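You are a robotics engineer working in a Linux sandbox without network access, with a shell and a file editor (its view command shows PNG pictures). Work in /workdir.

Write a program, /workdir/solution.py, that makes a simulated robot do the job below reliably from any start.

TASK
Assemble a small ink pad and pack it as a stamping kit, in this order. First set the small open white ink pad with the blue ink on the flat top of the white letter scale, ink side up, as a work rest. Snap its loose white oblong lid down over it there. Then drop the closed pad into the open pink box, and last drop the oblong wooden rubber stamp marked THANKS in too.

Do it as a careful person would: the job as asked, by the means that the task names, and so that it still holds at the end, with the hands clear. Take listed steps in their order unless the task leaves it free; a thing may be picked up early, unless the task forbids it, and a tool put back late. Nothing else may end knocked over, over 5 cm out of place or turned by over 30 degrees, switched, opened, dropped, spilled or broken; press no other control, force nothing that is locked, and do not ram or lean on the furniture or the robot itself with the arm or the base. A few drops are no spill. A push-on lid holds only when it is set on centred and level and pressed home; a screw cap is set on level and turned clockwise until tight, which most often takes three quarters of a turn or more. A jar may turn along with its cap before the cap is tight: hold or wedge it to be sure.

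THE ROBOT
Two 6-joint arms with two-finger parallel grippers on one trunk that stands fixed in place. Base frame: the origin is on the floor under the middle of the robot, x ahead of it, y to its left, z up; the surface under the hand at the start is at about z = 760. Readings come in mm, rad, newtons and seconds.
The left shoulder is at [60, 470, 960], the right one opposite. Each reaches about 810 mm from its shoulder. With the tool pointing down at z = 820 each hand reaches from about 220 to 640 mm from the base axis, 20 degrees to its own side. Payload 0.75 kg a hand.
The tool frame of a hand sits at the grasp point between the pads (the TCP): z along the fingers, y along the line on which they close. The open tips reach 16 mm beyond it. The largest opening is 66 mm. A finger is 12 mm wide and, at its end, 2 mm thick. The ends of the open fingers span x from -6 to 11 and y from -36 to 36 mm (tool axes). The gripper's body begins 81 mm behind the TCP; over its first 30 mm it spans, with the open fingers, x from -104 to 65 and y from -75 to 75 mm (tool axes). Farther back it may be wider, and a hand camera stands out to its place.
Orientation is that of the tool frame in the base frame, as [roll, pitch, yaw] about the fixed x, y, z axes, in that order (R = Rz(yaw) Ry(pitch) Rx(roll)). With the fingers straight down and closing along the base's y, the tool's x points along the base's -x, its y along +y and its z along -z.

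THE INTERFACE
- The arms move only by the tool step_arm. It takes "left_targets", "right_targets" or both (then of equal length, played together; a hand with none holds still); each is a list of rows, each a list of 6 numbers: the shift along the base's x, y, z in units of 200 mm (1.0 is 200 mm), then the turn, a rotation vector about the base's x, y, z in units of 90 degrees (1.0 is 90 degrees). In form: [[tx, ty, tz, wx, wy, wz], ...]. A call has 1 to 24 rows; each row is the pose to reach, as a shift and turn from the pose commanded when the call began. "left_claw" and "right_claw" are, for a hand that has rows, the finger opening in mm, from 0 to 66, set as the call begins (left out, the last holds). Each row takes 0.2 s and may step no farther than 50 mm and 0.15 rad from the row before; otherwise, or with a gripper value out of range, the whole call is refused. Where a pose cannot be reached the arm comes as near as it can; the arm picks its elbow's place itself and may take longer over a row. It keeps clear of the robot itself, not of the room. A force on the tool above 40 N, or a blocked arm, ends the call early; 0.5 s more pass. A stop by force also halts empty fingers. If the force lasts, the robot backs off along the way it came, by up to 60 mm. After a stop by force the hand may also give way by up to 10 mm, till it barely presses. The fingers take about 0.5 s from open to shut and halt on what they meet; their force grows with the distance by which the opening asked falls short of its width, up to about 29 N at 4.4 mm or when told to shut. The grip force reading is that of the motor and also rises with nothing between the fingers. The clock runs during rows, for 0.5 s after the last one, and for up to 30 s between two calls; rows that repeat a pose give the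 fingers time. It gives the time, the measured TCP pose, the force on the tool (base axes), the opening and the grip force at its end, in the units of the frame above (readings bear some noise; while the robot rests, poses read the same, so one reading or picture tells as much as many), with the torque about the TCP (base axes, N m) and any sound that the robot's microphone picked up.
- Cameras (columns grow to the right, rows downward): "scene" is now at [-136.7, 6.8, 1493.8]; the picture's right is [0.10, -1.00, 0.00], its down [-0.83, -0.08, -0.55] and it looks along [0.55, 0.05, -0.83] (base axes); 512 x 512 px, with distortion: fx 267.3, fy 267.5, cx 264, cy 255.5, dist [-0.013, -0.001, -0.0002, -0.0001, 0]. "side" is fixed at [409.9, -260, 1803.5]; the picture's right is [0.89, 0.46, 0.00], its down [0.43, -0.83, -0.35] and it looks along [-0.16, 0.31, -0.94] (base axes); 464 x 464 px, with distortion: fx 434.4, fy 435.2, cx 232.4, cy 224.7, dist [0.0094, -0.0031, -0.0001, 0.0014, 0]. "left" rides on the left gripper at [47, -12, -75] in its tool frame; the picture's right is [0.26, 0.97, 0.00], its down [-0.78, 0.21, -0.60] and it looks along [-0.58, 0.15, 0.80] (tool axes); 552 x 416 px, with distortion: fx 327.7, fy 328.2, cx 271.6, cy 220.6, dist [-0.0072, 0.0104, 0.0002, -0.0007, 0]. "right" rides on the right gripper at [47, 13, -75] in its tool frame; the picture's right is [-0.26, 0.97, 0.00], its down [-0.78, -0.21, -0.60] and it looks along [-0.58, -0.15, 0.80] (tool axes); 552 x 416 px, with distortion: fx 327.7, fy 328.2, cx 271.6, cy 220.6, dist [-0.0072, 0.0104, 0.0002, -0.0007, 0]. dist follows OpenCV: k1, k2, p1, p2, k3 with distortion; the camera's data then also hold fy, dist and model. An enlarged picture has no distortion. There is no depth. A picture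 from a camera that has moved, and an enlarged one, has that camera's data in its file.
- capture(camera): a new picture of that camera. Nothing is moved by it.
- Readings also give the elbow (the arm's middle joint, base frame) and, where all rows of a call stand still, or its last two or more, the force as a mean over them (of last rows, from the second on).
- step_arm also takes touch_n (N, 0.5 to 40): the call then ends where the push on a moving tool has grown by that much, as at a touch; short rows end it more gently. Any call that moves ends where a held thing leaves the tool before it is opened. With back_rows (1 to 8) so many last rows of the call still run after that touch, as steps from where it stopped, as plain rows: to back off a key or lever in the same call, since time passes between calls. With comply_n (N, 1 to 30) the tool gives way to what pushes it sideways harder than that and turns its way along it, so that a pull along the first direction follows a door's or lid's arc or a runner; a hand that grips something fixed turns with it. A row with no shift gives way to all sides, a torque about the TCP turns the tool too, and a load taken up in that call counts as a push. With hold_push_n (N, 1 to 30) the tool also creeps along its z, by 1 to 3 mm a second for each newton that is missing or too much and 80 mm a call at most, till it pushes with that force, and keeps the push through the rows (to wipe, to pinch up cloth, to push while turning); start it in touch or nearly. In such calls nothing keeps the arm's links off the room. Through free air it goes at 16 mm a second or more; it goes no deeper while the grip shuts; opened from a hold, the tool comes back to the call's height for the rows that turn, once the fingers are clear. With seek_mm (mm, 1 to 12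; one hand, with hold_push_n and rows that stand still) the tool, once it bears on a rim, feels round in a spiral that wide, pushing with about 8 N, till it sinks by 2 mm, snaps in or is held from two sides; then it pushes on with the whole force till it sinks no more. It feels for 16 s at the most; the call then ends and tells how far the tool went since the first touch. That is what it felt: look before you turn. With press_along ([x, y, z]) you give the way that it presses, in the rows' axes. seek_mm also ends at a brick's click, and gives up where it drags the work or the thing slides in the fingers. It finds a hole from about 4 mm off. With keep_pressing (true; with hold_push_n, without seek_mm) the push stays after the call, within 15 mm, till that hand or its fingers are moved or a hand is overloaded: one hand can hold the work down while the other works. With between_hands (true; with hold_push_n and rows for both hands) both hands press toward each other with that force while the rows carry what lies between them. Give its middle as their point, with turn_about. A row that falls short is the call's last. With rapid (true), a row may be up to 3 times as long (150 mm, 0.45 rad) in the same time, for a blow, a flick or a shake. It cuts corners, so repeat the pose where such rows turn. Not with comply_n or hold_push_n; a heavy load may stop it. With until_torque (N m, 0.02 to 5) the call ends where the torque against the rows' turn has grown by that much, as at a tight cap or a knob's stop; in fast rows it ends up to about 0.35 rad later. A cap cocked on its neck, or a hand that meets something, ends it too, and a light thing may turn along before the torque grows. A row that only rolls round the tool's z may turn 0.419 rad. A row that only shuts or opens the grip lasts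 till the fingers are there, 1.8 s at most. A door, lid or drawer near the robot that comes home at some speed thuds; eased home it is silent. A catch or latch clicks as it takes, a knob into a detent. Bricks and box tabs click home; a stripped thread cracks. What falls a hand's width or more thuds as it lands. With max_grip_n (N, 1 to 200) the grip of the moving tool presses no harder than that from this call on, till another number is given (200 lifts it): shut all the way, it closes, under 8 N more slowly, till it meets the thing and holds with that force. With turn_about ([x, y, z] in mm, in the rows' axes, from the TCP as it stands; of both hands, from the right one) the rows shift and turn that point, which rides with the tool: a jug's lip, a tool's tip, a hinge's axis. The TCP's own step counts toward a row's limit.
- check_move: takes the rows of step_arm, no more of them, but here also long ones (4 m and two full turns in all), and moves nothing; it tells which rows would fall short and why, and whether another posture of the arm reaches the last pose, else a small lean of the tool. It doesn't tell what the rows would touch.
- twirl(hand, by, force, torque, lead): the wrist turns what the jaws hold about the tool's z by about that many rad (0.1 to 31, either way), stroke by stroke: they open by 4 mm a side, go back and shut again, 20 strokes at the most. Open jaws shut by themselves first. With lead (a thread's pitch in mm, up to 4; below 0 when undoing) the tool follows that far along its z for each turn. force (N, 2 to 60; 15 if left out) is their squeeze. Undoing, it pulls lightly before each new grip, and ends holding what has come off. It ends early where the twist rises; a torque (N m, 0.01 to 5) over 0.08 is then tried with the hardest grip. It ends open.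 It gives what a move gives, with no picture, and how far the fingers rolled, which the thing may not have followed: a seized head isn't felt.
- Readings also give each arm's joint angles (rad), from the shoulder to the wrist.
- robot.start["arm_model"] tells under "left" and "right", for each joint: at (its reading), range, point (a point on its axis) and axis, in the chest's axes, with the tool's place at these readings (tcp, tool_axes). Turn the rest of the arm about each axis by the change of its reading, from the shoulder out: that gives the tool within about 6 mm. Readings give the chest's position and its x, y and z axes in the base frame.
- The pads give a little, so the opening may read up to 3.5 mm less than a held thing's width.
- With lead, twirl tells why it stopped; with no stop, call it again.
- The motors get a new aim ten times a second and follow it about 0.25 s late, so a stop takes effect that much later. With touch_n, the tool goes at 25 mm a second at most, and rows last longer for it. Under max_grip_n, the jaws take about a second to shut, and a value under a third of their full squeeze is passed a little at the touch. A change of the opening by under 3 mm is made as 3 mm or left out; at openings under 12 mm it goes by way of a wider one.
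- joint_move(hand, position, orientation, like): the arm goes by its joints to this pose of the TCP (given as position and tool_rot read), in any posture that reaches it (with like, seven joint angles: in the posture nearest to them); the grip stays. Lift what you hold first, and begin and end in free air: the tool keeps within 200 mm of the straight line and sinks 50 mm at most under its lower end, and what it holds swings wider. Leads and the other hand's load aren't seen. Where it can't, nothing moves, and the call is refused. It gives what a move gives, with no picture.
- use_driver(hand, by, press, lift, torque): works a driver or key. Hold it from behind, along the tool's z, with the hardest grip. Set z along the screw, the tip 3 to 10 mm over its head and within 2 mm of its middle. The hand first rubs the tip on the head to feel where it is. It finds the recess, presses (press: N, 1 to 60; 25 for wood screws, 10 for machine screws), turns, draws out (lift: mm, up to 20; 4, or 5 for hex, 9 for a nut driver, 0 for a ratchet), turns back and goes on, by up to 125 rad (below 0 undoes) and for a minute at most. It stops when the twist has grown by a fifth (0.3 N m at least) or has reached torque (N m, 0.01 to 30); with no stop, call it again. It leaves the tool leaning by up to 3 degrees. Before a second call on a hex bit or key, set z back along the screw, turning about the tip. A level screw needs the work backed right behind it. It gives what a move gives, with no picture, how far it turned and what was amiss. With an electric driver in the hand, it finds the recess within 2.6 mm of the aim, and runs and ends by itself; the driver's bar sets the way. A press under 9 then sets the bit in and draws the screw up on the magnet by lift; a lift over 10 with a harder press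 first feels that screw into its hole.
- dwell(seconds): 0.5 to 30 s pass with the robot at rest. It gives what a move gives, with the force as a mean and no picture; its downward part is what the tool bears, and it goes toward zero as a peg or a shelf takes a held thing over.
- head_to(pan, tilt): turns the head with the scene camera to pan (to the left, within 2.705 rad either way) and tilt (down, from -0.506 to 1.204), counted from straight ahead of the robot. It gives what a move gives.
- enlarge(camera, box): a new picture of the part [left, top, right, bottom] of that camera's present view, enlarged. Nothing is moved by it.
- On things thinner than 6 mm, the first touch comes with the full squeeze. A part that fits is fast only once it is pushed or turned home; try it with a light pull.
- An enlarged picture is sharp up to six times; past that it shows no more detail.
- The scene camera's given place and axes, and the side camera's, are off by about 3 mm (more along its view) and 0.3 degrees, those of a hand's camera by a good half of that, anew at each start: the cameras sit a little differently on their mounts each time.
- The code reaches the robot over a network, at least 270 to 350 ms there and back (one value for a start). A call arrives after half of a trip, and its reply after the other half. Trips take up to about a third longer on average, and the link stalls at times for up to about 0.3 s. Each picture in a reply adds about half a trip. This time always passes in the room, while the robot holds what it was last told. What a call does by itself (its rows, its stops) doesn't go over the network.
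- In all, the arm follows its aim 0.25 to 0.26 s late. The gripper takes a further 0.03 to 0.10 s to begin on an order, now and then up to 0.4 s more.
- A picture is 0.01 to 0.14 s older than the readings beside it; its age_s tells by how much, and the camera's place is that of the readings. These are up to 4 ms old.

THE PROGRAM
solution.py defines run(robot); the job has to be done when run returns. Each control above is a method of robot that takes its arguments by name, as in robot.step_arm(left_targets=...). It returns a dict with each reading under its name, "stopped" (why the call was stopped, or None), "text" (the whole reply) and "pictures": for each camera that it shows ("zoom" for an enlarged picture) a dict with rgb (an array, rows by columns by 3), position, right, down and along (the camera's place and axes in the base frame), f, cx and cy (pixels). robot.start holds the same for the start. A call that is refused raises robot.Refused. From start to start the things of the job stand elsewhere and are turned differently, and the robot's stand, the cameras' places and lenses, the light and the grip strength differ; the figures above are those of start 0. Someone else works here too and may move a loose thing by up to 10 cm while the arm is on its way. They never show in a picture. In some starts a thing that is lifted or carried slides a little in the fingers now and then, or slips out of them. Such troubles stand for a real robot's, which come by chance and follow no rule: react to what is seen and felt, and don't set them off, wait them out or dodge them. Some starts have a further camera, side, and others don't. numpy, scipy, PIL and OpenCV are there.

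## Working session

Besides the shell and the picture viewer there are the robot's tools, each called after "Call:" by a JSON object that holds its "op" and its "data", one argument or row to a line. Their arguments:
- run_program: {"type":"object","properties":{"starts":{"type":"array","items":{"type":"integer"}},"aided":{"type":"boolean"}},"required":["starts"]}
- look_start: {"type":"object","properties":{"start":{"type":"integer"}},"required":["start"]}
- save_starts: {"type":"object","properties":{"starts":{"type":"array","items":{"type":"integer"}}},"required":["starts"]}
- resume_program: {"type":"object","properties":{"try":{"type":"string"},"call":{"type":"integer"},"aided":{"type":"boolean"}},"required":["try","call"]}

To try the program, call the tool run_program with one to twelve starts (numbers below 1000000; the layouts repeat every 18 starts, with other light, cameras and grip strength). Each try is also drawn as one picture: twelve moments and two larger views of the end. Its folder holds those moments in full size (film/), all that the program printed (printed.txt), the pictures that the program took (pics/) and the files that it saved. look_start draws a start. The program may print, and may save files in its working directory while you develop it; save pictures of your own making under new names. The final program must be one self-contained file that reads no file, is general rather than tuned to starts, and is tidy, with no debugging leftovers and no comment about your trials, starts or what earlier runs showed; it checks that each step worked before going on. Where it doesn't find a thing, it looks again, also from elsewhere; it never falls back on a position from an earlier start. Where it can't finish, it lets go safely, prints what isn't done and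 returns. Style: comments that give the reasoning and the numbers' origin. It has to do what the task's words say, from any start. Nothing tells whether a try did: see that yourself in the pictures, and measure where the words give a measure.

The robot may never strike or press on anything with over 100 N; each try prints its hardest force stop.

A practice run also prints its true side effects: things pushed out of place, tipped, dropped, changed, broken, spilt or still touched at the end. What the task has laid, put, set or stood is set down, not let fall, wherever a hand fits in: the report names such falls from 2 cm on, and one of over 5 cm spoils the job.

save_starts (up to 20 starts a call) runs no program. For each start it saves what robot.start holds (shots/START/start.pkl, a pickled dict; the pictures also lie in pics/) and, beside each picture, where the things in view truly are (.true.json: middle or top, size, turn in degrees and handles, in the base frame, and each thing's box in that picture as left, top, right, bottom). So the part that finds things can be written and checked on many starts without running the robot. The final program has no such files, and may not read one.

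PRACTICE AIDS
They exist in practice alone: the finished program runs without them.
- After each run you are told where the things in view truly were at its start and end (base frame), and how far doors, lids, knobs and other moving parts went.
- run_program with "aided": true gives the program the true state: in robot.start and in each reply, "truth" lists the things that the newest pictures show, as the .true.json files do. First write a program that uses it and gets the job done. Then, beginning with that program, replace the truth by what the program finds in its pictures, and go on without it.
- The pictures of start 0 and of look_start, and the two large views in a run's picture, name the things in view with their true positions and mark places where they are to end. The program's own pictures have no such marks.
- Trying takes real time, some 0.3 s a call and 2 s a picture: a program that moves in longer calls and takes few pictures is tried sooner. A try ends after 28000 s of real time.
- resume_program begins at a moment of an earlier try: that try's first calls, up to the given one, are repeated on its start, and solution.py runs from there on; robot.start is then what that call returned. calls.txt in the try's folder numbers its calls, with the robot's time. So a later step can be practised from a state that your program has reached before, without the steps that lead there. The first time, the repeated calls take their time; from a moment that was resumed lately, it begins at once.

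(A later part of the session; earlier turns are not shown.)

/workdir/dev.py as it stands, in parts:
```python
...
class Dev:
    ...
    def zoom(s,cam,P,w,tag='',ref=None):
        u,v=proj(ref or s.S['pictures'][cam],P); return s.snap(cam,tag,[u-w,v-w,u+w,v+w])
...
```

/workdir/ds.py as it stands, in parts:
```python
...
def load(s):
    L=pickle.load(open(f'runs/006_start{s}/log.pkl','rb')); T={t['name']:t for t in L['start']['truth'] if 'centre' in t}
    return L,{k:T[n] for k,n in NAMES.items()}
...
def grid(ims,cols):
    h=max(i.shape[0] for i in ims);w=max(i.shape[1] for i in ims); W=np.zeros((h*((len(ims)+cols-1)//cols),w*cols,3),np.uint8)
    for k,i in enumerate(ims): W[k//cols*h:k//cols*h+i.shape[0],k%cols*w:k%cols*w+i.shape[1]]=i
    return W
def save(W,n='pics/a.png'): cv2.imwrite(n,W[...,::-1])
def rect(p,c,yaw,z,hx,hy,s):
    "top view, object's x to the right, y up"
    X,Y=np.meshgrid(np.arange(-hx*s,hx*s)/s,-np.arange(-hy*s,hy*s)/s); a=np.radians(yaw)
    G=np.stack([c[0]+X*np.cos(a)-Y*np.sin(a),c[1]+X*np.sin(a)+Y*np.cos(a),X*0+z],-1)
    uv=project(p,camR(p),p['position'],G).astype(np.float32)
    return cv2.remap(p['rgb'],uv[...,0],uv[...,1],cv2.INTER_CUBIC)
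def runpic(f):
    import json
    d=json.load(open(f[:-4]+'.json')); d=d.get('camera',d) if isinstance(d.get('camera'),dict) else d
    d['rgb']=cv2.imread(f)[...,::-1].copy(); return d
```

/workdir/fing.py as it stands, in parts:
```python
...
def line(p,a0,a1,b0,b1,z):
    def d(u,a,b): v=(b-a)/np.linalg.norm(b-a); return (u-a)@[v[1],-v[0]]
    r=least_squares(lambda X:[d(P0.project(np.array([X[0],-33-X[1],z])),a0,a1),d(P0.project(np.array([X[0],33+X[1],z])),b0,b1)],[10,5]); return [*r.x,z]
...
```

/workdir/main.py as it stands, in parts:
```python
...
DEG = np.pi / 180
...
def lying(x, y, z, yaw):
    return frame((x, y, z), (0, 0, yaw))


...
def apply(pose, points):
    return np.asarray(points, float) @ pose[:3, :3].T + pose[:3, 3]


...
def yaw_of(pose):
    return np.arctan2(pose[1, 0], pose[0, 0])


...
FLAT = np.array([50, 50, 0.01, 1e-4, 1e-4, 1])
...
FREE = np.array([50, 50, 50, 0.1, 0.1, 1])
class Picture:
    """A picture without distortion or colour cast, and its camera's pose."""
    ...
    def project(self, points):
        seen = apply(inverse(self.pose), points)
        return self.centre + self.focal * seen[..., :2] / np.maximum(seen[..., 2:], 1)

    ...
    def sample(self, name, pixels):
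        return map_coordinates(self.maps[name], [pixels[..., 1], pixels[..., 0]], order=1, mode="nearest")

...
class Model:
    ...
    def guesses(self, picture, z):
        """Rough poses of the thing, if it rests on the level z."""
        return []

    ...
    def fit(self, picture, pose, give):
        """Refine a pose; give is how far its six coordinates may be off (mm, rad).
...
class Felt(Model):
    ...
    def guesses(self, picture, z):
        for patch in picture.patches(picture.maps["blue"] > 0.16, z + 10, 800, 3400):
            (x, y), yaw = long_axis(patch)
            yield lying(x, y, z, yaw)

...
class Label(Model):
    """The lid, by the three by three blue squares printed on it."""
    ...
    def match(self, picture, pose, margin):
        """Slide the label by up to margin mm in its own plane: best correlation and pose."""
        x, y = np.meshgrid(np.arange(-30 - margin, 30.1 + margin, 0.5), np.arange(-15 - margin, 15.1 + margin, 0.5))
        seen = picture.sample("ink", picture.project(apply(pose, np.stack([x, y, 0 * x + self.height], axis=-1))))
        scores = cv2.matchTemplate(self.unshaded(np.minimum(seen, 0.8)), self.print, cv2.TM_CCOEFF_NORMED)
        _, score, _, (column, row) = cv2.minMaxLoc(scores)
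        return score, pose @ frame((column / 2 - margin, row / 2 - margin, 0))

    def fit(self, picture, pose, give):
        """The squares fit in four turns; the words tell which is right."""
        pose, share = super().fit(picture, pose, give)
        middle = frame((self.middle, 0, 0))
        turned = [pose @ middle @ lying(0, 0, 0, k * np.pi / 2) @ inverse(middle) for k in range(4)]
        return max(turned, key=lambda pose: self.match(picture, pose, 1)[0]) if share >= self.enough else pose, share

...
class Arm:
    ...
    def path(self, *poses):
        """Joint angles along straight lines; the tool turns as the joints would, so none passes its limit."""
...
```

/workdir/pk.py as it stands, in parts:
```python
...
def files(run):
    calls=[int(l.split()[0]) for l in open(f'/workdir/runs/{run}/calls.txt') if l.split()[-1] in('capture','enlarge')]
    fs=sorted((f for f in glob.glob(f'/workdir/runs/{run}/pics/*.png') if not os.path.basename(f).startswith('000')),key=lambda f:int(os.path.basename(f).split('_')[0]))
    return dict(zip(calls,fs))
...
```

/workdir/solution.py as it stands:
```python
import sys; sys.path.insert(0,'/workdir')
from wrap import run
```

```bash
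cd /workdir && cat src/c_arm.py && cat src/d_bench.py
```

```text
# ---------------------------------------------------------------------------
# Moving: the joints are soft and stick, and their readings are off. Each arm
# learns how far it trails its orders and, from its camera, where it truly is.
# ---------------------------------------------------------------------------

# The tool with its fingers down, in a frame between the very tips.
DOWN = frame(turn=(0, np.pi, 0)) @ frame((-3.5, 0, -16))


class Setback(Exception):
    """A step did not work; the robot clears its hands, looks again and retries."""


def photograph(robot, camera, view=None, points=None):
    """A new picture, enlarged round the points if given; view is a whole one with the camera's present pose."""
    if points is None:
        return Picture(robot.capture(camera=camera)["pictures"][camera])
    pixels = view.project(points)
    low, high = pixels.min(axis=0), pixels.max(axis=0)
    half = view.size / 2 * np.clip(np.max((high - low) / view.size), 1 / 6, 1)       # sharp up to six times
    middle = np.clip((low + high) / 2, half, view.size - half)
    box = [int(round(edge)) for edge in np.r_[middle - half, middle + half]]
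    return Picture(robot.enlarge(camera=camera, box=box)["pictures"]["zoom"])


class Arm:
    JOINTS = [0, 1, 3, 4, 5, 6]      # the third of the seven readings is a dummy
    ROW_MM, ROW_RAD = 25.0, 0.08     # about half a row's limit
    STIFFNESS = np.array([43, 265, 227, 10, 37, 10.4])       # N m per rad, from torque readings against lag
    DOUBT = np.repeat([0.03, 4.0], [6, 3])                   # usual size of the offsets below (rad, mm)

    def __init__(self, robot, side):
        self.robot, self.side = robot, side
        self.sign = 1 if side == "left" else -1
        model = robot.start["arm_model"][side]
        chest = frame(robot.start["chest position"], np.transpose(robot.start["chest axes"]))
        self.model_joints = np.array(model["at"])[self.JOINTS]
        self.model_tool = chest @ frame(model["tcp"], Rotation.from_matrix(np.transpose(model["tool_axes"])).as_matrix())
        self.limits = np.array(model["range"])[self.JOINTS].T
        self.pivots = apply(chest, np.array(model["point"])[self.JOINTS])
        self.axes = np.array(model["axis"])[self.JOINTS] @ chest[:3, :3].T
        self.axes /= np.linalg.norm(self.axes, axis=1)[:, None]
        self.shoulder = self.pivots[1]
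        self.offsets = np.zeros(9)               # of the six joints from their readings, and of the head camera's place
        self.trail = np.zeros((2, 6))            # learnt part of the lag, for joints going down and up
        self.way = np.ones(6, int)               # 1 where a joint last went up, else 0
        self.note(robot.start)
        self.order = self.joints                 # the joint angles last ordered
        self.view = Picture(robot.start["pictures"][side])
        self.mount = inverse(self.read) @ self.view.pose
        self.mount_checked = self.parked = False
        self.held, self.grip = None, None        # the thing in the hand, and its pose in the tool's frame

    def note(self, reply):
        def value(name):
            return np.array(reply[f"{self.side}_{name}"], float)

        self.reply = reply
        self.read = frame(value("position"), Rotation.from_euler("xyz", value("tool_rot")).as_matrix())
        self.joints = self.solve(self.read, value("joint angles")[self.JOINTS])      # finer than their readings
        self.opening = float(value("gripper_width"))

    def bearing(self, pose):
        """The direction from the shoulder to a pose."""
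        return np.arctan2(*(pose[:2, 3] - self.shoulder[:2])[::-1])

    def pose_at(self, joints):
        """Where the tool truly is at these readings."""
        return shifted(self.forward(joints + self.offsets[:6])[0], self.offsets[6:])

    @property
    def pose(self):
        return self.pose_at(self.joints)

    def calibrate(self, pose):
        """Take this as the tool's true pose by the least change of the offsets, unless it is too far off to be so."""
        most = (14, 14, 8, 4 * DEG, 4 * DEG, 5 * DEG) if self.offsets.any() else (25, 25, 15, 10 * DEG, 10 * DEG, 12 * DEG)
        if np.any(np.abs(difference(pose, self.pose)) > most):
            return False
        for _ in range(3):
            slopes = np.c_[self.forward(self.joints + self.offsets[:6])[1], np.eye(6, 3)] * self.DOUBT
            self.offsets += self.DOUBT * (np.linalg.pinv(slopes) @ difference(pose, self.pose))
        return True

    def forward(self, joints):
        """The tool's pose as it would be read at these joint angles, and its Jacobian."""
        moved, axes, pivots = np.eye(4), [], []
        for axis, pivot, angle in zip(self.axes, self.pivots, joints - self.model_joints):
            axes.append(moved[:3, :3] @ axis)
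            pivots.append(apply(moved, pivot))
            turn = cv2.Rodrigues(axis * angle)[0]
            moved = moved @ frame(pivot - turn @ pivot, turn)
        pose = moved @ self.model_tool
        return pose, np.c_[np.cross(axes, pose[:3, 3] - pivots), axes].T

    def solve(self, read, joints):
        """The joint angles near the given ones at which this pose is read, or None."""
        weights = np.repeat([1, 200], 3)         # the hand is 200 mm long
        for _ in range(40):
            pose, jacobian = self.forward(joints)
            miss = weights * difference(read, pose)
            if np.abs(miss).max() < 0.01:
                return joints
            slopes = weights[:, None] * jacobian
            step = np.linalg.solve(slopes.T @ slopes + np.eye(6), slopes.T @ miss)
            joints = joints + step * min(1, 0.4 / np.abs(step).max())
        return None

    def posture(self, pose):
        """The joints' readings at a true pose, elbow up and fingers down; None if the arm is too short."""
        pose = shifted(pose, -self.offsets[6:])
        joints = np.array([-self.bearing(pose), 0.5, 1.5, 0, 1.15, 0])
        for _ in range(2):                       # the last joint's angle is found apart: it may be half a turn away
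            rest = self.forward(joints)[0][:3, :3].T @ pose[:3, :3]
            joints[5] -= np.arctan2(rest[1, 0], rest[0, 0])
        joints = self.solve(pose, joints)
        return None if joints is None else (joints - self.offsets[:6] + np.pi) % (2 * np.pi) - np.pi

    def at_ease(self, pose):
        """Whether a pose keeps the joints off their ends and the wrist bent; straight, it would have to spin."""
        joints = self.posture(pose)
        return joints is not None and joints[4] > 0.4 and np.all((joints > self.limits[0] + 0.06) & (joints < self.limits[1] - 0.06))

    def stretch(self, pose):
        """Distance from the shoulder to the wrist, which lies 200 mm behind the TCP."""
        return np.linalg.norm(apply(pose, (0, 0, -200)) - self.shoulder)

    def path(self, *poses):
        """Joint angles along straight lines; the tool turns as the joints would, so none passes its limit."""
        path = [self.joints]
        for pose in poses:
            start, end = path[-1], self.posture(pose)
            if end is None:
                raise Setback(f"the {self.side} hand cannot reach {pose[:3, 3].round()}")
            here, there = (self.forward(joints)[0][:3, 3] for joints in (start, end))
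            count = int(max(np.linalg.norm(there - here) / self.ROW_MM, np.abs(end - start).sum() / 1.3 / self.ROW_RAD)) + 1
            for part in np.arange(1, count + 1) / count:
                between = start + part * (end - start)
                exact = self.solve(frame(here + part * (there - here), self.forward(between)[0][:3, :3]), between)
                path.append(between if exact is None else exact)
        return path

    def lag(self, joints):
        """Reading less order: the shoulder and elbow sag, and every joint trails by its friction (rad)."""
        reach = np.hypot(*(self.forward(joints)[0][:2, 3] - self.shoulder[:2]))
        sag = np.array([0, 0.052 * reach, 4, 0, 2, 0]) / 1000
        friction = np.array([2.5, 6 + 0.025 * reach, 5, 2.5, 2.2, 6]) / 1000
        return sag + friction * (1 - 2 * self.way) + self.trail[self.way, np.arange(6)]

    def send(self, orders, **options):
        """Order these joint angles, one after the other, as rows of step_arm."""
        steps, self.parked = [], False
        for last, order in zip([self.order, *orders], orders):       # taking up the friction can make a row too long
            way = difference(self.forward(order)[0], self.forward(last)[0]).reshape(2, 3)
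            count = int(np.max(np.linalg.norm(way, axis=1) / (40, 0.12))) + 1
            steps += [last + (order - last) * (k + 1) / count for k in range(count)]
        while steps:
            start = self.forward(self.order)[0]
            rows = [difference(self.forward(order)[0], start) / np.repeat([200, np.pi / 2], 3) for order in steps[:24]]
            self.note(self.robot.step_arm(**{f"{self.side}_targets": [row.tolist() for row in rows]}, **options))
            self.order, steps = steps[len(rows) - 1], steps[len(rows):]
            if self.reply["stopped"]:
                self.order = self.joints         # a stop makes the measured pose the commanded one
                raise Setback(f"the {self.side} hand {self.reply['stopped']}")

    def follow(self, path):
        """Order each joint ahead of the path by as much as it will lag."""
        orders = []
        for last, joints in zip(path, path[1:]):
            self.way = np.where(np.abs(joints - last) > 0.001, joints > last, self.way).astype(int)
            orders.append(joints - self.lag(joints))
        self.send(orders + orders[-1:])

    def move(self, goal, within=3.0, via=()):
        """Go to a true pose in free air, then correct until the tool is within so many mm of it."""
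        for _ in range(4):
            path, via = self.path(*via, goal), ()
            self.follow(path)
            self.trail[self.way, np.arange(6)] += np.clip(0.8 * (self.joints - path[-1]), -0.01, 0.01)
            self.trail = np.clip(self.trail, -0.02, 0.02)
            if np.linalg.norm(difference(goal, self.pose)[:3]) < within:
                return

    def lower(self, goal, heights):
        """Aim at these heights over a pose until the tool is there or blocked; returns how high it has stayed."""
        for height in heights:
            self.follow(self.path(shifted(goal, (0, 0, height))))
            reached = self.pose[2, 3] - goal[2, 3]
            if reached < 1.5 or reached > height + 7:                # friction alone holds it back by 4 mm at most
                break
        return reached

    def press(self, forces, sound):
        """Push down with these forces in turn until the sound is heard, then ease off; returns whether it was.

        Ordering each joint as far as it gives keeps the tool from tilting.
        """
        eased, give = self.order, self.forward(self.joints)[1][:3].T @ (0, 0, -0.001) / self.STIFFNESS
        for newtons in forces:
            self.send([eased + newtons * give] * 3)
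            heard = f"heard: {sound}" in self.reply["text"]
            if heard:
                break
        self.send([eased] * 2)
        return heard

    def jump(self, goal):
        """Go by joint_move, in free air. Unlike step_arm it orders a known pose."""
        order = self.posture(goal)
        pose = self.forward(order)[0]
        self.note(self.robot.joint_move(hand=self.side, position=pose[:3, 3].tolist(), like=np.insert(order, 2, 0).tolist(),
                                        orientation=Rotation.from_matrix(pose[:3, :3]).as_euler("xyz").tolist()))
        self.order, self.parked = order, True

    def fingers(self, opening, newtons=200):
        self.send([self.order] * 3, max_grip_n=newtons, **{f"{self.side}_claw": float(opening)})

    def holding(self):
        """Whether the opening fits the thing in the hand; it may read 3.5 mm under its width."""
        return self.held is not None and self.held.least_width - 4.5 < self.opening < self.held.size[1] + 2.5

    def picture(self, points=None):
        self.view.pose = self.pose @ self.mount
        picture = photograph(self.robot, self.side, self.view, points)
        picture.pose = self.view.pose
        return picture

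    def check_mount(self):
        """The camera sits some mm off its given place; the fingertips in its picture tell by how much."""
        if not self.mount_checked:
            fits = Fingers(self.opening).find(self.picture(), None, np.repeat([5, 0.003], 3), [self.pose])
            if fits:
                self.mount, self.mount_checked = inverse(fits[0]) @ self.pose @ self.mount, True


# ---------------------------------------------------------------------------
# Planning: the table and the things on it form one relief. A hand whose
# points all lie above it can also come and go straight from above.
# ---------------------------------------------------------------------------

OPEN = 54.0                          # 7 mm to spare on either side of the pad
SEATED = 5.6                         # the snapped lid's rim above the pad's underside
FLOOR, WALL = 4.0, 3.5               # of the box
REACH = 562.0                        # stretched farther, friction alone reads near the 40 N stop
DROP = 38.0                          # the highest fall into the box; the hand does not fit in much deeper


def plate(xs, ys, z):
    """Points all over a rectangle, too close for the box's wall and its margins to pass between them."""
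    xs, ys = (np.linspace(a, b, int(abs(b - a) / 12) + 2) for a, b in (xs, ys))
    return np.array(list(itertools.product(xs, ys, [z])))


def hand(opening):
    """The gripper in the tool's frame, as measured in pictures: rail, camera and bracket with 4 mm to spare, then fingers."""
    parts = [plate((-38, 30), (-76, 76), -70), plate((42, 64), (-26, 26), -65), plate((-108, -62), (-21, 21), -88)]
    for z in np.arange(16, -70, -10):
        back, front, thick = (np.interp(z, (-50, -35, 0, 16), sizes)
                              for sizes in ((-28, -21, -7, -1.6), (27, 22, 12, 8.5), (29, 29, 10, 2)))
        parts += [plate((back, front), (side * opening / 2, side * (opening / 2 + thick)), z) for side in (1, -1)]
    return np.vstack(parts)


def leaning(roll, pitch, yaw):
    """A turn by these degrees: first about z, then y, then x."""
    return frame(turn=(roll * DEG, 0, 0)) @ frame(turn=(0, pitch * DEG, 0)) @ frame(turn=(0, 0, yaw * DEG))


class Thing:
    def __init__(self, name, model, size, turns, tips=None, squeeze=200):
        self.name, self.model, self.size = name, model, np.array(size, float)
        self.turns = turns           # in how many turns about z it looks the same
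        self.tips = tips             # how high above its underside the fingertips take it
        self.squeeze = squeeze       # with at most so many newtons
        self.least_width = size[1]   # that the fingers may find
        self.underside = plate(*np.outer(self.size[:2], (-0.5, 0.5)), 0)
        self.pose = None             # where it was last seen or let go
        self.surveyed = False        # whether that pose comes fresh from the head camera

    def covers(self, points, margin=0.0):
        return np.all(np.abs(apply(inverse(self.pose), points)[..., :2]) < self.size[:2] / 2 + margin, axis=-1)

    def like(self, pose, other):
        """Of the poses that look the same as this one, the one turned most like the other."""
        poses = [pose @ leaning(0, 0, 360 * k / self.turns) for k in range(self.turns)]
        return pose if other is None else max(poses, key=lambda pose: pose[:3, 0] @ other[:3, 0])

    def around(self, pose, margin):
        return apply(pose, np.vstack([outline(*self.size[:2] + 2 * margin, z) for z in (0, self.size[2])]))


class Bench:
    """The things of the job, and the tool poses that handle them. A plan is None where there is none."""

    def __init__(self):
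        # Sizes measured in pictures. Deep grips leave room for a slide in the fingers;
        # the full squeeze across the closed pad's seam can pop its lid.
        self.pad = Thing("ink pad", Felt(), (67, 39, 13), 2, tips=1)
        self.lid = Thing("lid", Label(12), (68, 39, 12), 1, tips=3)
        self.closed = Thing("closed pad", Label(12 + SEATED), (68, 39, 12 + SEATED), 1, tips=3, squeeze=12)
        self.stamp = Thing("stamp", Block(), (62, 34, 25), 2, tips=9)
        self.box = Thing("box", Carton(), (131, 131, 97), 4)
        self.scale = Thing("scale", Panel(), (220, 170, 18), 1)
        self.things = [self.pad, self.lid, self.closed, self.stamp, self.box, self.scale]
        self.reach, self.drop = REACH, DROP

    def ease(self):
        """Allow more where no plan was found; a straight arm would be 606 mm long."""
        self.reach, self.drop = min(self.reach + 10, 582), self.drop + 9

    def shut(self, pose):
        """From now on pad and lid are one thing."""
        self.closed.pose, self.pad.pose, self.lid.pose = self.resting(self.closed, pose), None, None

    def unshut(self):
        self.lid.pose, self.closed.pose = self.closed.pose, None

    def fell(self, thing):
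        if thing is self.stamp:
            thing.model, thing.size[2], thing.least_width = Tumbled(), 34, 25

    @staticmethod
    def in_front(pose):
        """Whether a pose is on the near part of the table; the craft supplies lie behind it."""
        return 170 < pose[0, 3] < 620 and abs(pose[1, 3]) < 680

    def pan(self):
        """The middle of the scale's 146 x 140 mm pan, which lies behind the display."""
        return self.scale.pose @ frame((18, 0, self.scale.size[2]))

    def on_scale(self, thing):
        return (thing.pose is not None and self.scale.pose is not None and tilt_of(thing.pose) < 8 * DEG
                and np.all(np.abs(apply(inverse(self.pan()) @ thing.pose, thing.underside)[:, :2]) < 68))

    def on_pad(self, pose):
        return pose is not None and self.pad.pose is not None and apart(pose, self.pad.pose) < 25

    def in_box(self, thing):
        return thing.pose is not None and self.box.covers(thing.pose[:3, 3], -10)

    def resting(self, thing, pose):
        """The pose set level on the table, the scale or the box's floor."""
        z = TABLE_Z
        for base, height in ((self.scale, self.scale.size[2]), (self.box, FLOOR)):
            if thing.tips is not None and base.pose is not None and base.covers(pose[:3, 3]):
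                z = TABLE_Z + height
        if thing is self.lid and self.on_pad(pose):
            z += SEATED
        return lying(*pose[:2, 3], z, yaw_of(pose))

    def sighted(self, thing, pose):
        """Note what the head camera saw; what lies in the box goes along with it."""
        pose = thing.like(pose, thing.pose)
        if thing is self.box and thing.pose is not None and self.in_box(self.closed):
            self.closed.pose = pose @ inverse(thing.pose) @ self.closed.pose
        thing.pose, thing.surveyed = pose, True

    def relief(self, points, margin, without):
        """The height of whatever stands under or within the margin of each point."""
        level = np.full(len(points), TABLE_Z)
        for thing in self.things:
            if thing.pose is not None and thing not in without:
                top = thing.pose[2, 3] + thing.size[2]
                if thing is self.box:
                    top = np.where(thing.covers(points, -WALL - margin), TABLE_Z + FLOOR, top)
                level = np.where(thing.covers(points, margin), np.maximum(level, top), level)
        return level

    def headroom(self, pose, body, margin, without):
        points = apply(pose, body)
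        return np.min(points[:, 2] - self.relief(points, margin, without))

    @staticmethod
    def body(arm, opening):
        """The hand and what it holds, in the tool's frame."""
        return np.vstack([hand(opening)] + ([apply(arm.grip, arm.held.underside)] if arm.held else []))

    def rate(self, arm, pose, body, without, most_lift, margin=5.0):
        """Raise a tool pose until it is clear. Returns its cost, which counts like mm of lift, and the pose."""
        if arm.stretch(pose) > self.reach + 10:
            return np.inf, pose
        lift = max(0.0, -self.headroom(pose, body, margin, without))
        pose = shifted(pose, (0, 0, lift))
        stretch = arm.stretch(pose)
        if lift > most_lift or stretch > self.reach:
            return np.inf, pose
        twist = abs((yaw_of(pose) - arm.bearing(pose)) % (2 * np.pi) - np.pi)      # of the last joint
        return lift + max(0.0, stretch - 520) / 4 + twist ** 2, pose

    @staticmethod
    def cheapest(arm, offers):
        """Of (cost, pose) pairs, the cheapest pose that the arm reaches, also from above."""
        for cost, pose in sorted(offers, key=lambda offer: offer[0]):
            if cost < np.inf and all(arm.at_ease(shifted(pose, (0, 0, up))) for up in (0, 60)):
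                return pose
        return None

    def grips(self, arm, thing, pose, rolls=(0, -4, 4, -8, 8), alongs=(0, -8, 8, -16, 16)):
        """Ways to take a thing across its width. Leaning along its length adds reach and does not spoil the grip."""
        body = hand(OPEN)
        for flip, pitch, roll, along in itertools.product((0, 180), range(-40, 41, 8), rolls, alongs):
            tool = pose @ frame((along, 0, thing.tips)) @ leaning(roll, pitch, flip) @ DOWN
            cost, tool = self.rate(arm, tool, body, [thing], 5)
            yield cost + abs(pitch) / 2 + 4 * abs(roll) + abs(along), tool

    def plan_grip(self, arm, thing):
        return self.cheapest(arm, self.grips(arm, thing, thing.pose))

    def plan_set(self, arm, pose, without=()):
        """Bring the held thing to this pose, either way round."""
        body, without = self.body(arm, OPEN), [arm.held, *without]
        tools = [pose @ leaning(0, 0, flip) @ inverse(arm.grip) for flip in (0, 180)]
        return self.cheapest(arm, [self.rate(arm, tool, body, without, 6) for tool in tools])

    def plan_rest(self, arm):
        """The pad goes to the middle of the pan, in line with the arm, which then leans in its own plane."""
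        return self.plan_set(arm, lying(*self.pan()[:3, 3], arm.bearing(self.pan())))

    def plan_seat(self, arm):
        """A straight push needs the lid gripped in the middle and nearly upright, the tips clear of the pad's base."""
        tips = inverse(arm.grip) @ inverse(DOWN)
        if tilt_of(tips) > 20 * DEG or abs(tips[0, 3]) > 7 or tips[2, 3] < 0.8 + 5 * tilt_of(tips):
            return None
        return self.plan_set(arm, self.pad.pose @ frame((0, 0, SEATED)), [self.pad])

    def plan_release(self, arm):
        """Low in the box and, so that both things lie on its floor, to one side.

        The hand is nearly as wide as the box; only by leaning do its tips get off the middle.
        """
        thing, offers = arm.held, []
        body = self.body(arm, thing.size[1] + 6)
        for wall, aside, along in itertools.product(range(0, 360, 90), (0, 12, 17, 21, 25), (0, -14, 14)):
            place = self.box.pose @ leaning(0, 0, wall) @ frame((along, aside, FLOOR))
            if thing is self.closed and aside < 21:
                continue
            crowded = thing is not self.closed and self.closed.covers(apply(place, thing.underside), 2).any()
            for roll, pitch, flip in itertools.product((0, 6, 11, 15, 19), (0, -10, 10, -20, 20), (0, 180)):
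                cost, tool = self.rate(arm, place @ leaning(roll, pitch, flip) @ inverse(arm.grip), body, [thing], self.drop)
                offers.append((cost + 50 * crowded + (roll + abs(pitch) + abs(along)) / 3, tool))
        return self.cheapest(arm, offers)

    def plan_handover(self, giver, taker, view):
        """A bare, flat place near by, from which the taker gets the held thing most upright."""
        thing, offers = giver.held, []
        body, patch = self.body(giver, OPEN), plate((-44, 44), (-30, 30), 0)
        for x, y, yaw in itertools.product(range(260, 521, 20), range(-260, 401, 20), range(0, 180, 20)):
            place = self.resting(thing, lying(x, y, 0, yaw * DEG))
            points = apply(place, patch)
            if np.all(self.relief(points, 0, [thing]) == place[2, 3]) and view.bare(points):
                for flip in (0, 180):
                    cost, tool = self.rate(giver, place @ leaning(0, 0, flip) @ inverse(giver.grip), body, [thing], 4, 12)
                    if cost < np.inf:
                        cost += 2 * min(cost for cost, _ in self.grips(taker, thing, place, [0], [0]))
                        offers.append((cost + apart(tool, giver.pose) / 30, tool))
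        return self.cheapest(giver, offers)
```

```bash
cd /workdir && cat wrap.py lg.sh pk.py sheet.py ds.py build.py; python3 pk.py 021_start40 80; python3 pk.py 021_start44 63 76
```

```text
"dev wrapper: logs what the job does to log.txt"
import sys; sys.path.insert(0,'/workdir')
import main, numpy as np, builtins, traceback, time
from main import *
np.set_printoptions(linewidth=250,suppress=True,precision=1)
T0=time.time(); OUT=None; N=[0]; T=[0]; TRUTH={}
def log(*a): print(f"[{N[0]} {T[0]:.0f}s]",*a,file=OUT,flush=True)
def P(p): return 'None' if p is None else f"{p[:3,3]} y{yaw_of(p)/DEG:.1f} t{tilt_of(p)/DEG:.1f}"
def D(d): return f"{d[:3]}{d[3:]/DEG}"
NAMES={'ink pad':'blue dye ink pad','lid':'blue dye pad lid','closed pad':'blue dye pad lid','stamp':'wooden stamp','box':'gift box','scale':'letter scale'}
def tr(t):
    x=TRUTH.get(NAMES[t.name]); return '' if not x else f"TRUE {x['centre'][:2]} z{x['foot_top_z'][0]} y{x['yaw']} t{x['tilt']}"
class Proxy:
    def __init__(s,r): s._r=r; s.start=r.start; s.Refused=r.Refused
    def __getattr__(s,n):
        f=getattr(s._r,n)
        def g(**k):
            o=f(**k); N[0]+=1; T[0]=o.get('time',T[0])
            if n in('capture','enlarge'):
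                TRUTH.clear(); TRUTH.update({t['name']:t for t in o.get('truth',[]) if 'centre' in t})
            for l in o['text'].split('\n'):
                if l.startswith('heard') or 'short' in l: log('   !',l[:200])
            if o.get('stopped'): log('   STOPPED',o['stopped'])
            return o
        return g
def hook(cls,name,after,before=None):
    f=getattr(cls,name)
    def g(self,*a,**k):
        b=before(self,*a,**k) if before else None; n=N[0]
        r=f(self,*a,**k); after(self,r,b,N[0]-n,*a,**k); return r
    setattr(cls,name,g)
F=lambda s: np.round(s.reply.get(s.side+'_mean force',s.reply[s.side+'_wrist_force']))
hook(Arm,'move',lambda s,r,b,n,goal,*a,**k: log('  move',s.side[0],n,goal[:3,3],D(difference(s.pose,goal)),'F',F(s),f's{s.stretch(goal):.0f}'))
hook(Arm,'lower',lambda s,r,b,n,goal,h: log('  lower',n,D(difference(s.pose,goal)),'F',F(s)))
hook(Arm,'press',lambda s,r,b,n,*f: log('  press',n-1,D(difference(s.pose,b)),'F',F(s)),lambda s,*f:s.pose)
hook(Arm,'fingers',lambda s,r,b,n,o,*a: log('  fingers',o,s.opening,s.reply[s.side+'_finger_force']))
hook(Arm,'check_mount',lambda s,r,b,n: n and log('  mount',s.mount_checked,(s.mount-b)[:3,3]),lambda s:s.mount)
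hook(Job,'glance',lambda s,r,b,n,t,g: log(' glance',t.name,r,P(t.pose),tr(t)))
hook(Job,'search',lambda s,r,b,n,t: log(' SEARCH',t.name,r,P(t.pose),tr(t)))
hook(Job,'look',lambda s,r,b,n,arm,t,*a: log(' look',t.name,r,n,P(t.pose),'err',D(difference(arm.pose,arm.read)),'new',D(difference(arm.pose,b)),'j5 %.2f'%arm.joints[4],'sh',SH,tr(t)),lambda s,arm,*a:arm.pose)
hook(Job,'check_grip',lambda s,r,b,n,arm: log(' grip',arm.held.name,'UNSEEN' if arm.grip is b else D(difference(arm.grip,b)),arm.grip[:3,3],'sh',SH,P(arm.pose@arm.grip),tr(arm.held)),lambda s,arm:arm.grip)
for nm in('take','put_down','pack','work','rest_pad','snap_lid','seat_lid'):
    hook(Job,nm,lambda *a,**k:None,lambda s,*a,nm=nm,**k: log(nm.upper(),*[getattr(x,'name',getattr(x,'side','')) for x in a]))
SH=[]
_find=Model.find; _fit=Model.fit
def fit(self,*a):
    r=_fit(self,*a); SH.append(round(float(r[1]),2)); SH.sort(reverse=True); del SH[2:]; return r
def find(self,*a,**k): SH.clear(); return _find(self,*a,**k)
Model.fit=fit; Model.find=find
def run(robot):
    global OUT; OUT=open('log.txt','w')
    def pr(*a): log('PRINT',*a); builtins.print(N[0],*a)
    main.print=pr
    try: main.run(Proxy(robot))
    except Exception: log(traceback.format_exc()); raise
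    finally: log('CPU',round(time.process_time()),'WALL',round(time.time()-T0))
#!/bin/bash
# lg.sh run pattern-from [n]
sed -n "/$2/,\$p" runs/$1/log.txt | grep -v "glance.*True\|fingers\|  move" | sed 's/\.0 t0\.0//; s/  */ /g; s/\[ /[/g' | cut -c1-210 | head -${3:-30}
"pk.py run call... -> picture files of these calls"
import sys,glob,os
def files(run):
    calls=[int(l.split()[0]) for l in open(f'/workdir/runs/{run}/calls.txt') if l.split()[-1] in('capture','enlarge')]
    fs=sorted((f for f in glob.glob(f'/workdir/runs/{run}/pics/*.png') if not os.path.basename(f).startswith('000')),key=lambda f:int(os.path.basename(f).split('_')[0]))
    return dict(zip(calls,fs))
if __name__=='__main__':
    F=files(sys.argv[1]); print(*[F[int(c)] for c in sys.argv[2:]])
import sys
from PIL import Image,ImageDraw
def sheet(files,out,cols=3,scale=1.0):
    ims=[Image.open(f).convert('RGB') for f in files]
    w=int(max(i.width for i in ims)*scale);h=int(max(i.height for i in ims)*scale)
    rows=(len(ims)+cols-1)//cols
    W=Image.new('RGB',(w*cols,h*rows))
    for k,(i,f) in enumerate(zip(ims,files)):
        if scale!=1: i=i.resize((int(i.width*scale),int(i.height*scale)),Image.LANCZOS)
        ImageDraw.Draw(i).text((3,3),'/'.join(f.split('/')[-3::2]),fill=(255,255,0))
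        W.paste(i,((k%cols)*w,(k//cols)*h))
    W.save(out)
if __name__=='__main__':
    sheet(sys.argv[4:],sys.argv[1],int(sys.argv[2]),float(sys.argv[3]))
import pickle,numpy as np,cv2
from ba import camR,project
STARTS=[18,19,20,21,22,27,30,31,32]
NAMES={'pad':'blue dye ink pad','lid':'blue dye pad lid','stamp':'wooden stamp','box':'gift box','scale':'letter scale'}
def load(s):
    L=pickle.load(open(f'runs/006_start{s}/log.pkl','rb')); T={t['name']:t for t in L['start']['truth'] if 'centre' in t}
    return L,{k:T[n] for k,n in NAMES.items()}
def pics(L,tag): return [e['pic'] for e in L['log'] if e['tag']==tag]
def grid(ims,cols):
    h=max(i.shape[0] for i in ims);w=max(i.shape[1] for i in ims); W=np.zeros((h*((len(ims)+cols-1)//cols),w*cols,3),np.uint8)
    for k,i in enumerate(ims): W[k//cols*h:k//cols*h+i.shape[0],k%cols*w:k%cols*w+i.shape[1]]=i
    return W
def save(W,n='pics/a.png'): cv2.imwrite(n,W[...,::-1])
def rect(p,c,yaw,z,hx,hy,s):
    "top view, object's x to the right, y up"
    X,Y=np.meshgrid(np.arange(-hx*s,hx*s)/s,-np.arange(-hy*s,hy*s)/s); a=np.radians(yaw)
    G=np.stack([c[0]+X*np.cos(a)-Y*np.sin(a),c[1]+X*np.sin(a)+Y*np.cos(a),X*0+z],-1)
    uv=project(p,camR(p),p['position'],G).astype(np.float32)
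    return cv2.remap(p['rgb'],uv[...,0],uv[...,1],cv2.INTER_CUBIC)
def runpic(f):
    import json
    d=json.load(open(f[:-4]+'.json')); d=d.get('camera',d) if isinstance(d.get('camera'),dict) else d
    d['rgb']=cv2.imread(f)[...,::-1].copy(); return d
import glob,sys
src=''.join(open(f).read() for f in sorted(glob.glob('/workdir/src/*.py')))
open('/workdir/main.py','w').write(src)
if 'final' in sys.argv: open('/workdir/solution.py','w').write(src)
/workdir/runs/021_start40/pics/100_zoom.png
/workdir/runs/021_start44/pics/080_zoom.png /workdir/runs/021_start44/pics/096_zoom.png
```

```bash
cd /workdir && ./lg.sh 021_start40 "TAKE.*lid" 22; echo; ./lg.sh 021_start44 "TAKE.*lid" 22; python3 sheet.py pics/a.png 3 1 $(python3 pk.py 021_start40 80) $(python3 pk.py 021_start44 63 76)
```

```text
[48 69s] TAKE left lid
[54 95s] look lid True 1 [461.1 -7.6 760. ] y0.2 t0.0 err [8. 4.8 -0.9][0.7 -1.2 3.1] new [-2.7 1.5 -0.2][-0.3 0.1 -0.1] j5 0.93 sh [1.0, 1.0] TRUE [460.0, -10.0] z760.0 y-90.0 t0
[57 99s] look lid True 1 [461. -6.9 760. ] y0.2 t0.0 err [7.5 5.7 -1. ][0.6 -1. 3.1] new [0. 0.1 0.5][-0.1 0.1 -0. ] j5 0.90 sh [1.0, 1.0] TRUE [460.0, -10.0] z760.0 y-90.0 t0
[60 104s] lower 2 [-1. -0.2 -0.7][0.3 0.1 0.2] F [0. -4. 4.]
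[61 105s] PUT_DOWN left 
[66 134s] grip lid [-0.2 -0.2 -0.1][-0.1 0.1 -0. ] [3.7 -0.1 18.4] sh [1.0, 1.0] [477.2 279.5 780.2] y-60.3 t0.4 TRUE [479.0, 272.0] z780.0 y-151.0 t0
[68 138s] lower 2 [1.4 -1.4 2.3][-0.3 -0.6 -0. ] F [-10. 4. 10.]
[75 166s] WORK
[80 166s] glance lid False [481.6 278.5 760. ] y-60.1 t0.0 TRUE [483.0, 272.0] z760.0 y-151.0 t5
[109 248s] SEARCH lid False [481.6 278.5 760. ] y-60.1 t0.0 TRUE [483.0, 272.0] z760.0 y-151.0 t5
[109 248s] PRINT Setback: not to be seen: lid
[110 250s] WORK
[115 250s] glance lid False [481.6 278.5 760. ] y-60.1 t0.0 TRUE [483.0, 272.0] z760.0 y-151.0 t5
[144 332s] SEARCH lid False [481.6 278.5 760. ] y-60.1 t0.0 TRUE [483.0, 272.0] z760.0 y-151.0 t5
[144 332s] PRINT Setback: not to be seen: lid
[145 334s] WORK
[150 334s] glance lid False [481.6 278.5 760. ] y-60.1 t0.0 TRUE [483.0, 272.0] z760.0 y-151.0 t5
[179 415s] SEARCH lid False [481.6 278.5 760. ] y-60.1 t0.0 TRUE [483.0, 272.0] z760.0 y-151.0 t5
[179 415s] PRINT Setback: not to be seen: lid
[180 417s] WORK
[185 417s] glance lid False [481.6 278.5 760. ] y-60.1 t0.0 TRUE [483.0, 272.0] z760.0 y-151.0 t5
[214 500s] SEARCH lid False [481.6 278.5 760. ] y-60.1 t0.0 TRUE [483.0, 272.0] z760.0 y-151.0 t5

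[48 75s] TAKE left lid
[53 98s] look lid True 1 [460.7 41.9 760. ] y-0.3 t0.0 err [-0.3 -5.1 1.8][1.4 -2.5 -3. ] new [0.2 -0.5 -0.2][0.6 -0.2 0. ] j5 1.08 sh [1.0, 1.0] TRUE [460.0, 40.0] z760.0 y-90.0 t0
[55 101s] look lid True 1 [460.4 41.3 760. ] y-0.4 t0.0 err [-1.1 -6. 1. ][1.4 -2.2 -3.4] new [0. 0. -0.4][-0. 0. -0.] j5 0.92 sh [1.0, 1.0] TRUE [460.0, 40.0] z760.0 y-90.0 t0
[58 106s] lower 2 [-0.6 0.4 -0.6][0. 0.2 0.3] F [-14. 18. 3.]
[59 108s] PUT_DOWN left 
[63 129s] grip lid UNSEEN [3.9 -0.4 18.5] sh [1.0, 1.0] [479.5 319.5 779.4] y20.1 t0.3 TRUE [479.0, 320.0] z774.0 y-69.0 t2
[65 133s] lower 2 [2.6 -0.1 4.2][0.2 -0.8 -0.2] F [-13. 6. 13.]
[71 154s] WORK
[76 154s] glance lid False [482.8 320. 760. ] y19.8 t0.0 TRUE [483.0, 320.0] z760.0 y-69.0 t0
[106 243s] SEARCH lid False [482.8 320. 760. ] y19.8 t0.0 TRUE [483.0, 320.0] z760.0 y-69.0 t0
[106 243s] PRINT Setback: not to be seen: lid
[107 245s] WORK
[112 245s] glance lid False [482.8 320. 760. ] y19.8 t0.0 TRUE [483.0, 320.0] z760.0 y-69.0 t0
[142 336s] SEARCH lid False [482.8 320. 760. ] y19.8 t0.0 TRUE [483.0, 320.0] z760.0 y-69.0 t0
[142 336s] PRINT Setback: not to be seen: lid
[143 338s] WORK
[148 338s] glance lid False [482.8 320. 760. ] y19.8 t0.0 TRUE [483.0, 320.0] z760.0 y-69.0 t0
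[178 429s] SEARCH lid False [482.8 320. 760. ] y19.8 t0.0 TRUE [483.0, 320.0] z760.0 y-69.0 t0
[178 429s] PRINT Setback: not to be seen: lid
[179 431s] WORK
[184 431s] glance lid False [482.8 320. 760. ] y19.8 t0.0 TRUE [483.0, 320.0] z760.0 y-69.0 t0
[214 522s] SEARCH lid False [482.8 320. 760. ] y19.8 t0.0 TRUE [483.0, 320.0] z760.0 y-69.0 t0
```

View /workdir/pics/a.png

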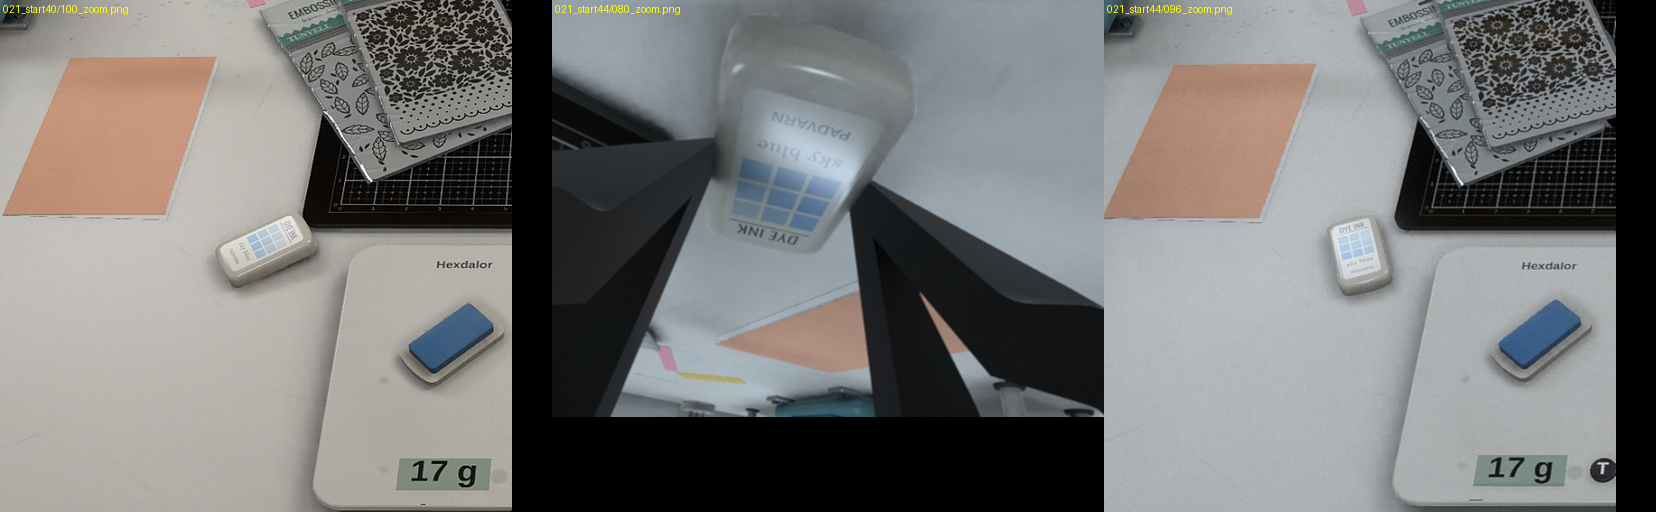

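```bash
cd /workdir && export OMP_NUM_THREADS=1 && python3 build.py && cat > /tmp/t8.py <<'E'
import sys; sys.path.insert(0,'/workdir')
from main import *
import ds,pk
np.set_printoptions(precision=2,suppress=True)
L=Label(12)
for run,call,g in (('021_start40',80,lying(481.6,278.5,760,-60*DEG)),('021_start44',76,lying(482.8,320,760,19.8*DEG))):
    p=Picture(ds.runpic(pk.files(run)[call]))
    for guess in [g,*L.guesses(p,760)]:
        pose,share=L.fit(p,guess,FLAT)
        sq=p.project(apply(pose,L.sides.reshape(9,8,3).mean(axis=1)))
        print(run,guess[:2,3],pose[:3,3],yaw_of(pose)/DEG,share,p.sample('blue',sq),p.sample('ink',sq),L.match(p,pose,1)[0])
E
python3 /tmp/t8.py
```

```text
021_start40 [481.6 278.5] [487.54 276.19 760.  ] 119.98080735723478 0.6527777777777778 [0.12 0.11 0.09 0.14 0.14 0.13 0.01 0.01 0.01] [ 0.01  0.03  0.03  0.07  0.1   0.11 -0.09 -0.14 -0.06] 0.3569920063018799
021_start40 [487.59 275.75] [488.01 275.83 760.  ] -59.70708442246758 0.8611111111111112 [0.12 0.14 0.14 0.09 0.11 0.12 0.06 0.08 0.09] [ 0.11  0.1   0.07  0.03  0.03  0.01 -0.06 -0.05 -0.05] 0.6095448732376099
021_start40 [745.92 529.75] [745.35 530.68 760.  ] 93.91335483243925 0.2361111111111111 [0.13 0.06 0.08 0.16 0.13 0.1  0.18 0.19 0.14] [0.83 0.76 0.74 0.9  0.9  0.84 0.7  0.7  0.75] 0.48291173577308655
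021_start44 [482.8 320. ] [483.35 321.41 760.  ] 20.377527871732493 0.8333333333333334 [0.11 0.12 0.14 0.08 0.1  0.11 0.05 0.07 0.09] [ 0.01  0.03  0.06 -0.05 -0.04 -0.01 -0.1  -0.08 -0.06] 0.6410687565803528
021_start44 [483.12 321.65] [483.35 321.41 760.  ] 20.378334428089996 0.8333333333333334 [0.11 0.12 0.14 0.08 0.1  0.11 0.05 0.07 0.09] [ 0.01  0.03  0.06 -0.05 -0.04 -0.01 -0.1  -0.08 -0.06] 0.6410702466964722
021_start44 [715.1  328.04] [714.81 328.39 760.  ] -59.87040006649566 0.3819444444444444 [0.01 0.1  0.11 0.01 0.12 0.12 0.01 0.1  0.14] [0.49 0.5  0.58 0.48 0.55 0.59 0.51 0.52 0.62] 0.4330134689807892
```

```bash
cd /workdir && export OMP_NUM_THREADS=1 && cat > /tmp/collect.py <<'E'
# collect label fits from the pictures of earlier runs
import sys,glob,pickle,json,os; sys.path.insert(0,'/workdir')
from main import *
import ds
L=Label(12)
out=[]
part=int(sys.argv[1])
runs=sorted(glob.glob('/workdir/runs/019*')+glob.glob('/workdir/runs/021*'))[part::2]
for r in runs:
    fs=sorted(glob.glob(r+'/pics/*zoom.png'))[:130]
    for f in fs:
        d=ds.runpic(f); p=Picture(d); head=p.pose[2,3]>1300
        got=[]
        for z in ((760,784) if head else (760,785,815)):
            if not head and p.pose[2,3]-z>330: continue
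            for g in L.guesses(p,z):
                pose,share=L.fit(p,g,FLAT if head else FREE)
                if share>0.5 and not any(np.abs(p.project(pose[:3,3])-p.project(q[:3,3])).max()<6 and pose[:3,0]@q[:3,0]>.9 for q in got):
                    got.append(pose); out.append((f,pose,share,head))
pickle.dump(out,open(f'/tmp/labels{part}.pkl','wb')); print(len(out))
E
(timeout 550 python3 /tmp/collect.py 0 & timeout 550 python3 /tmp/collect.py 1; wait)
```

```text
263
395
```

```bash
cd /workdir && export OMP_NUM_THREADS=1 && cat > /tmp/t9.py <<'E'
import sys,pickle; sys.path.insert(0,'/workdir')
from main import *
import ds
L=Label(12)
A=pickle.load(open('/tmp/labels0.pkl','rb'))+pickle.load(open('/tmp/labels1.pkl','rb'))
x,y=np.meshgrid(np.arange(-40,40.1,.5),np.arange(-22,22.1,.5))
R=[]
last=None
for f,pose,share,head in A:
    if f!=last: d=ds.runpic(f); p=Picture(d); last=f
    px=p.project(apply(pose,np.stack([x,y,0*x+12],-1)))
    rgb=cv2.remap(d['rgb'],px[...,0].astype('f'),px[...,1].astype('f'),cv2.INTER_LINEAR)
    sq=p.project(apply(pose,L.sides.reshape(9,8,3).mean(axis=1)))
    R.append(dict(f=f,pose=pose,share=share,head=head,rgb=rgb,ink=p.sample('ink',px),blue=p.sample('blue',px),m=L.match(p,pose,1)[0],b=p.sample('blue',sq).mean()))
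pickle.dump(R,open('/tmp/rect.pkl','wb'))
R.sort(key=lambda r:r['m'])
print(np.histogram([r['m'] for r in R],np.arange(0,1.01,.05)))
sel=[r for r in R if r['m']<.74]
sel=sel[::max(1,len(sel)//70)][:77]
ims=[]
for r in sel:
    im=r['rgb'].copy(); cv2.putText(im,f"{r['m']:.2f} s{r['share']:.2f} b{r['b']:.2f}",(2,10),0,.38,(255,0,0)); ims.append(im)
ds.save(ds.grid(ims,9))
E
python3 /tmp/t9.py
```

```text
(array([  0,   0,   0,   0,   0,   0,   0,   0,   6,  43,  46,  21,  80,
         6,   9,  27, 110, 134, 176,   0]), array([0.  , 0.05, 0.1 , 0.15, 0.2 , 0.25, 0.3 , 0.35, 0.4 , 0.45, 0.5 ,
       0.55, 0.6 , 0.65, 0.7 , 0.75, 0.8 , 0.85, 0.9 , 0.95, 1.  ]))
```

View /workdir/pics/a.png

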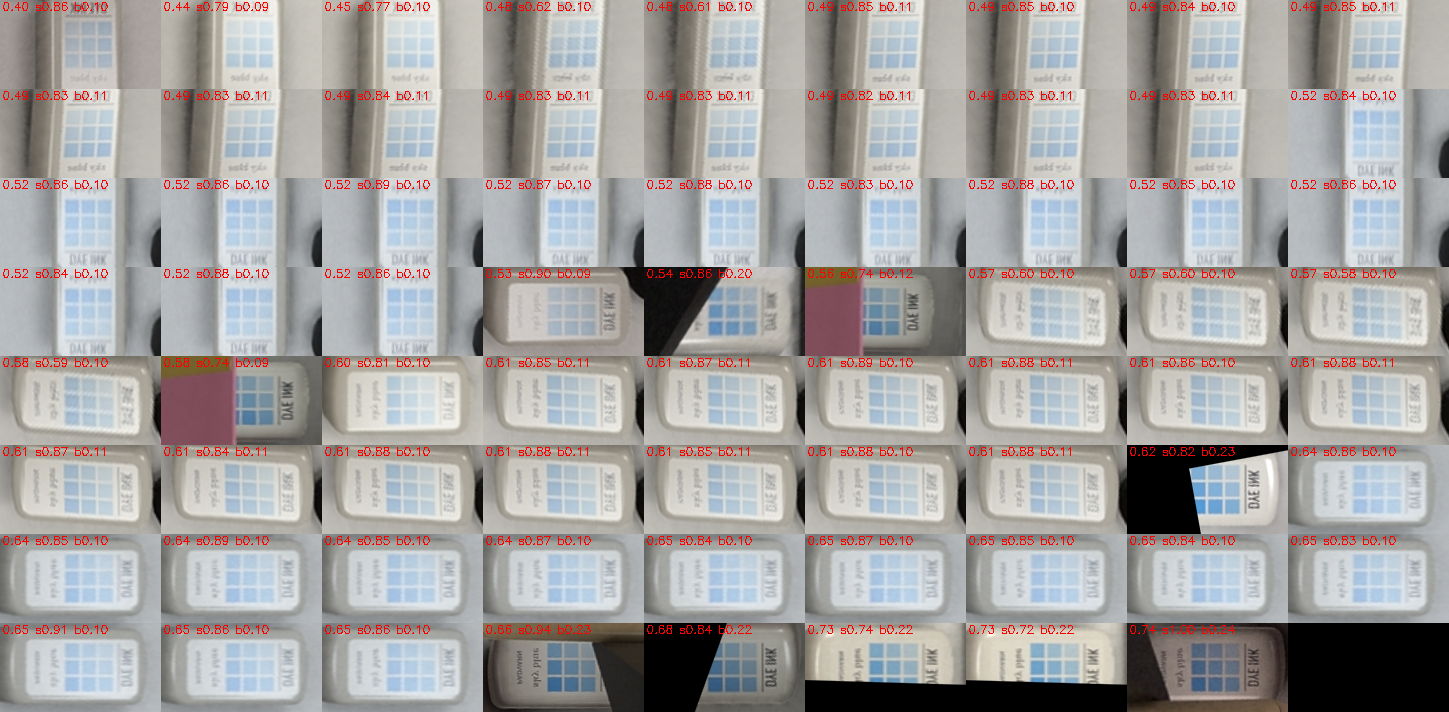

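```bash
cd /workdir && export OMP_NUM_THREADS=1 && cat > /tmp/t10.py <<'E'
import sys,pickle; sys.path.insert(0,'/workdir')
from main import *
import ds
R=pickle.load(open('/tmp/rect.pkl','rb'))
good=[r for r in R if r['m']>.85 and r['share']>.97 and not r['head']]
print(len(good))
M=np.mean([r['rgb'] for r in good],0)
sh=[r for r in R if .6<r['m']<.66 and r['head']]
S=np.mean([r['rgb'] for r in sh],0)
L=Label(12)
T=np.zeros(M.shape); t=L.print; T[14:14+t.shape[0],20:20+t.shape[1]]=(128-t*300)[...,None]
W=np.vstack([M,S,T]); W=cv2.resize(np.clip(W,0,255).astype('u1'),None,fx=4,fy=4,interpolation=cv2.INTER_CUBIC)
for X in range(-30,31,10): cv2.line(W,(int((X+40)*8+2),0),(int((X+40)*8+2),12),(255,0,0))
for Y in range(-15,16,5): cv2.line(W,(0,int((Y+22)*8+2)),(12,int((Y+22)*8+2)),(255,0,0))
ds.save(W)
E
python3 /tmp/t10.py
```

```text
84
```

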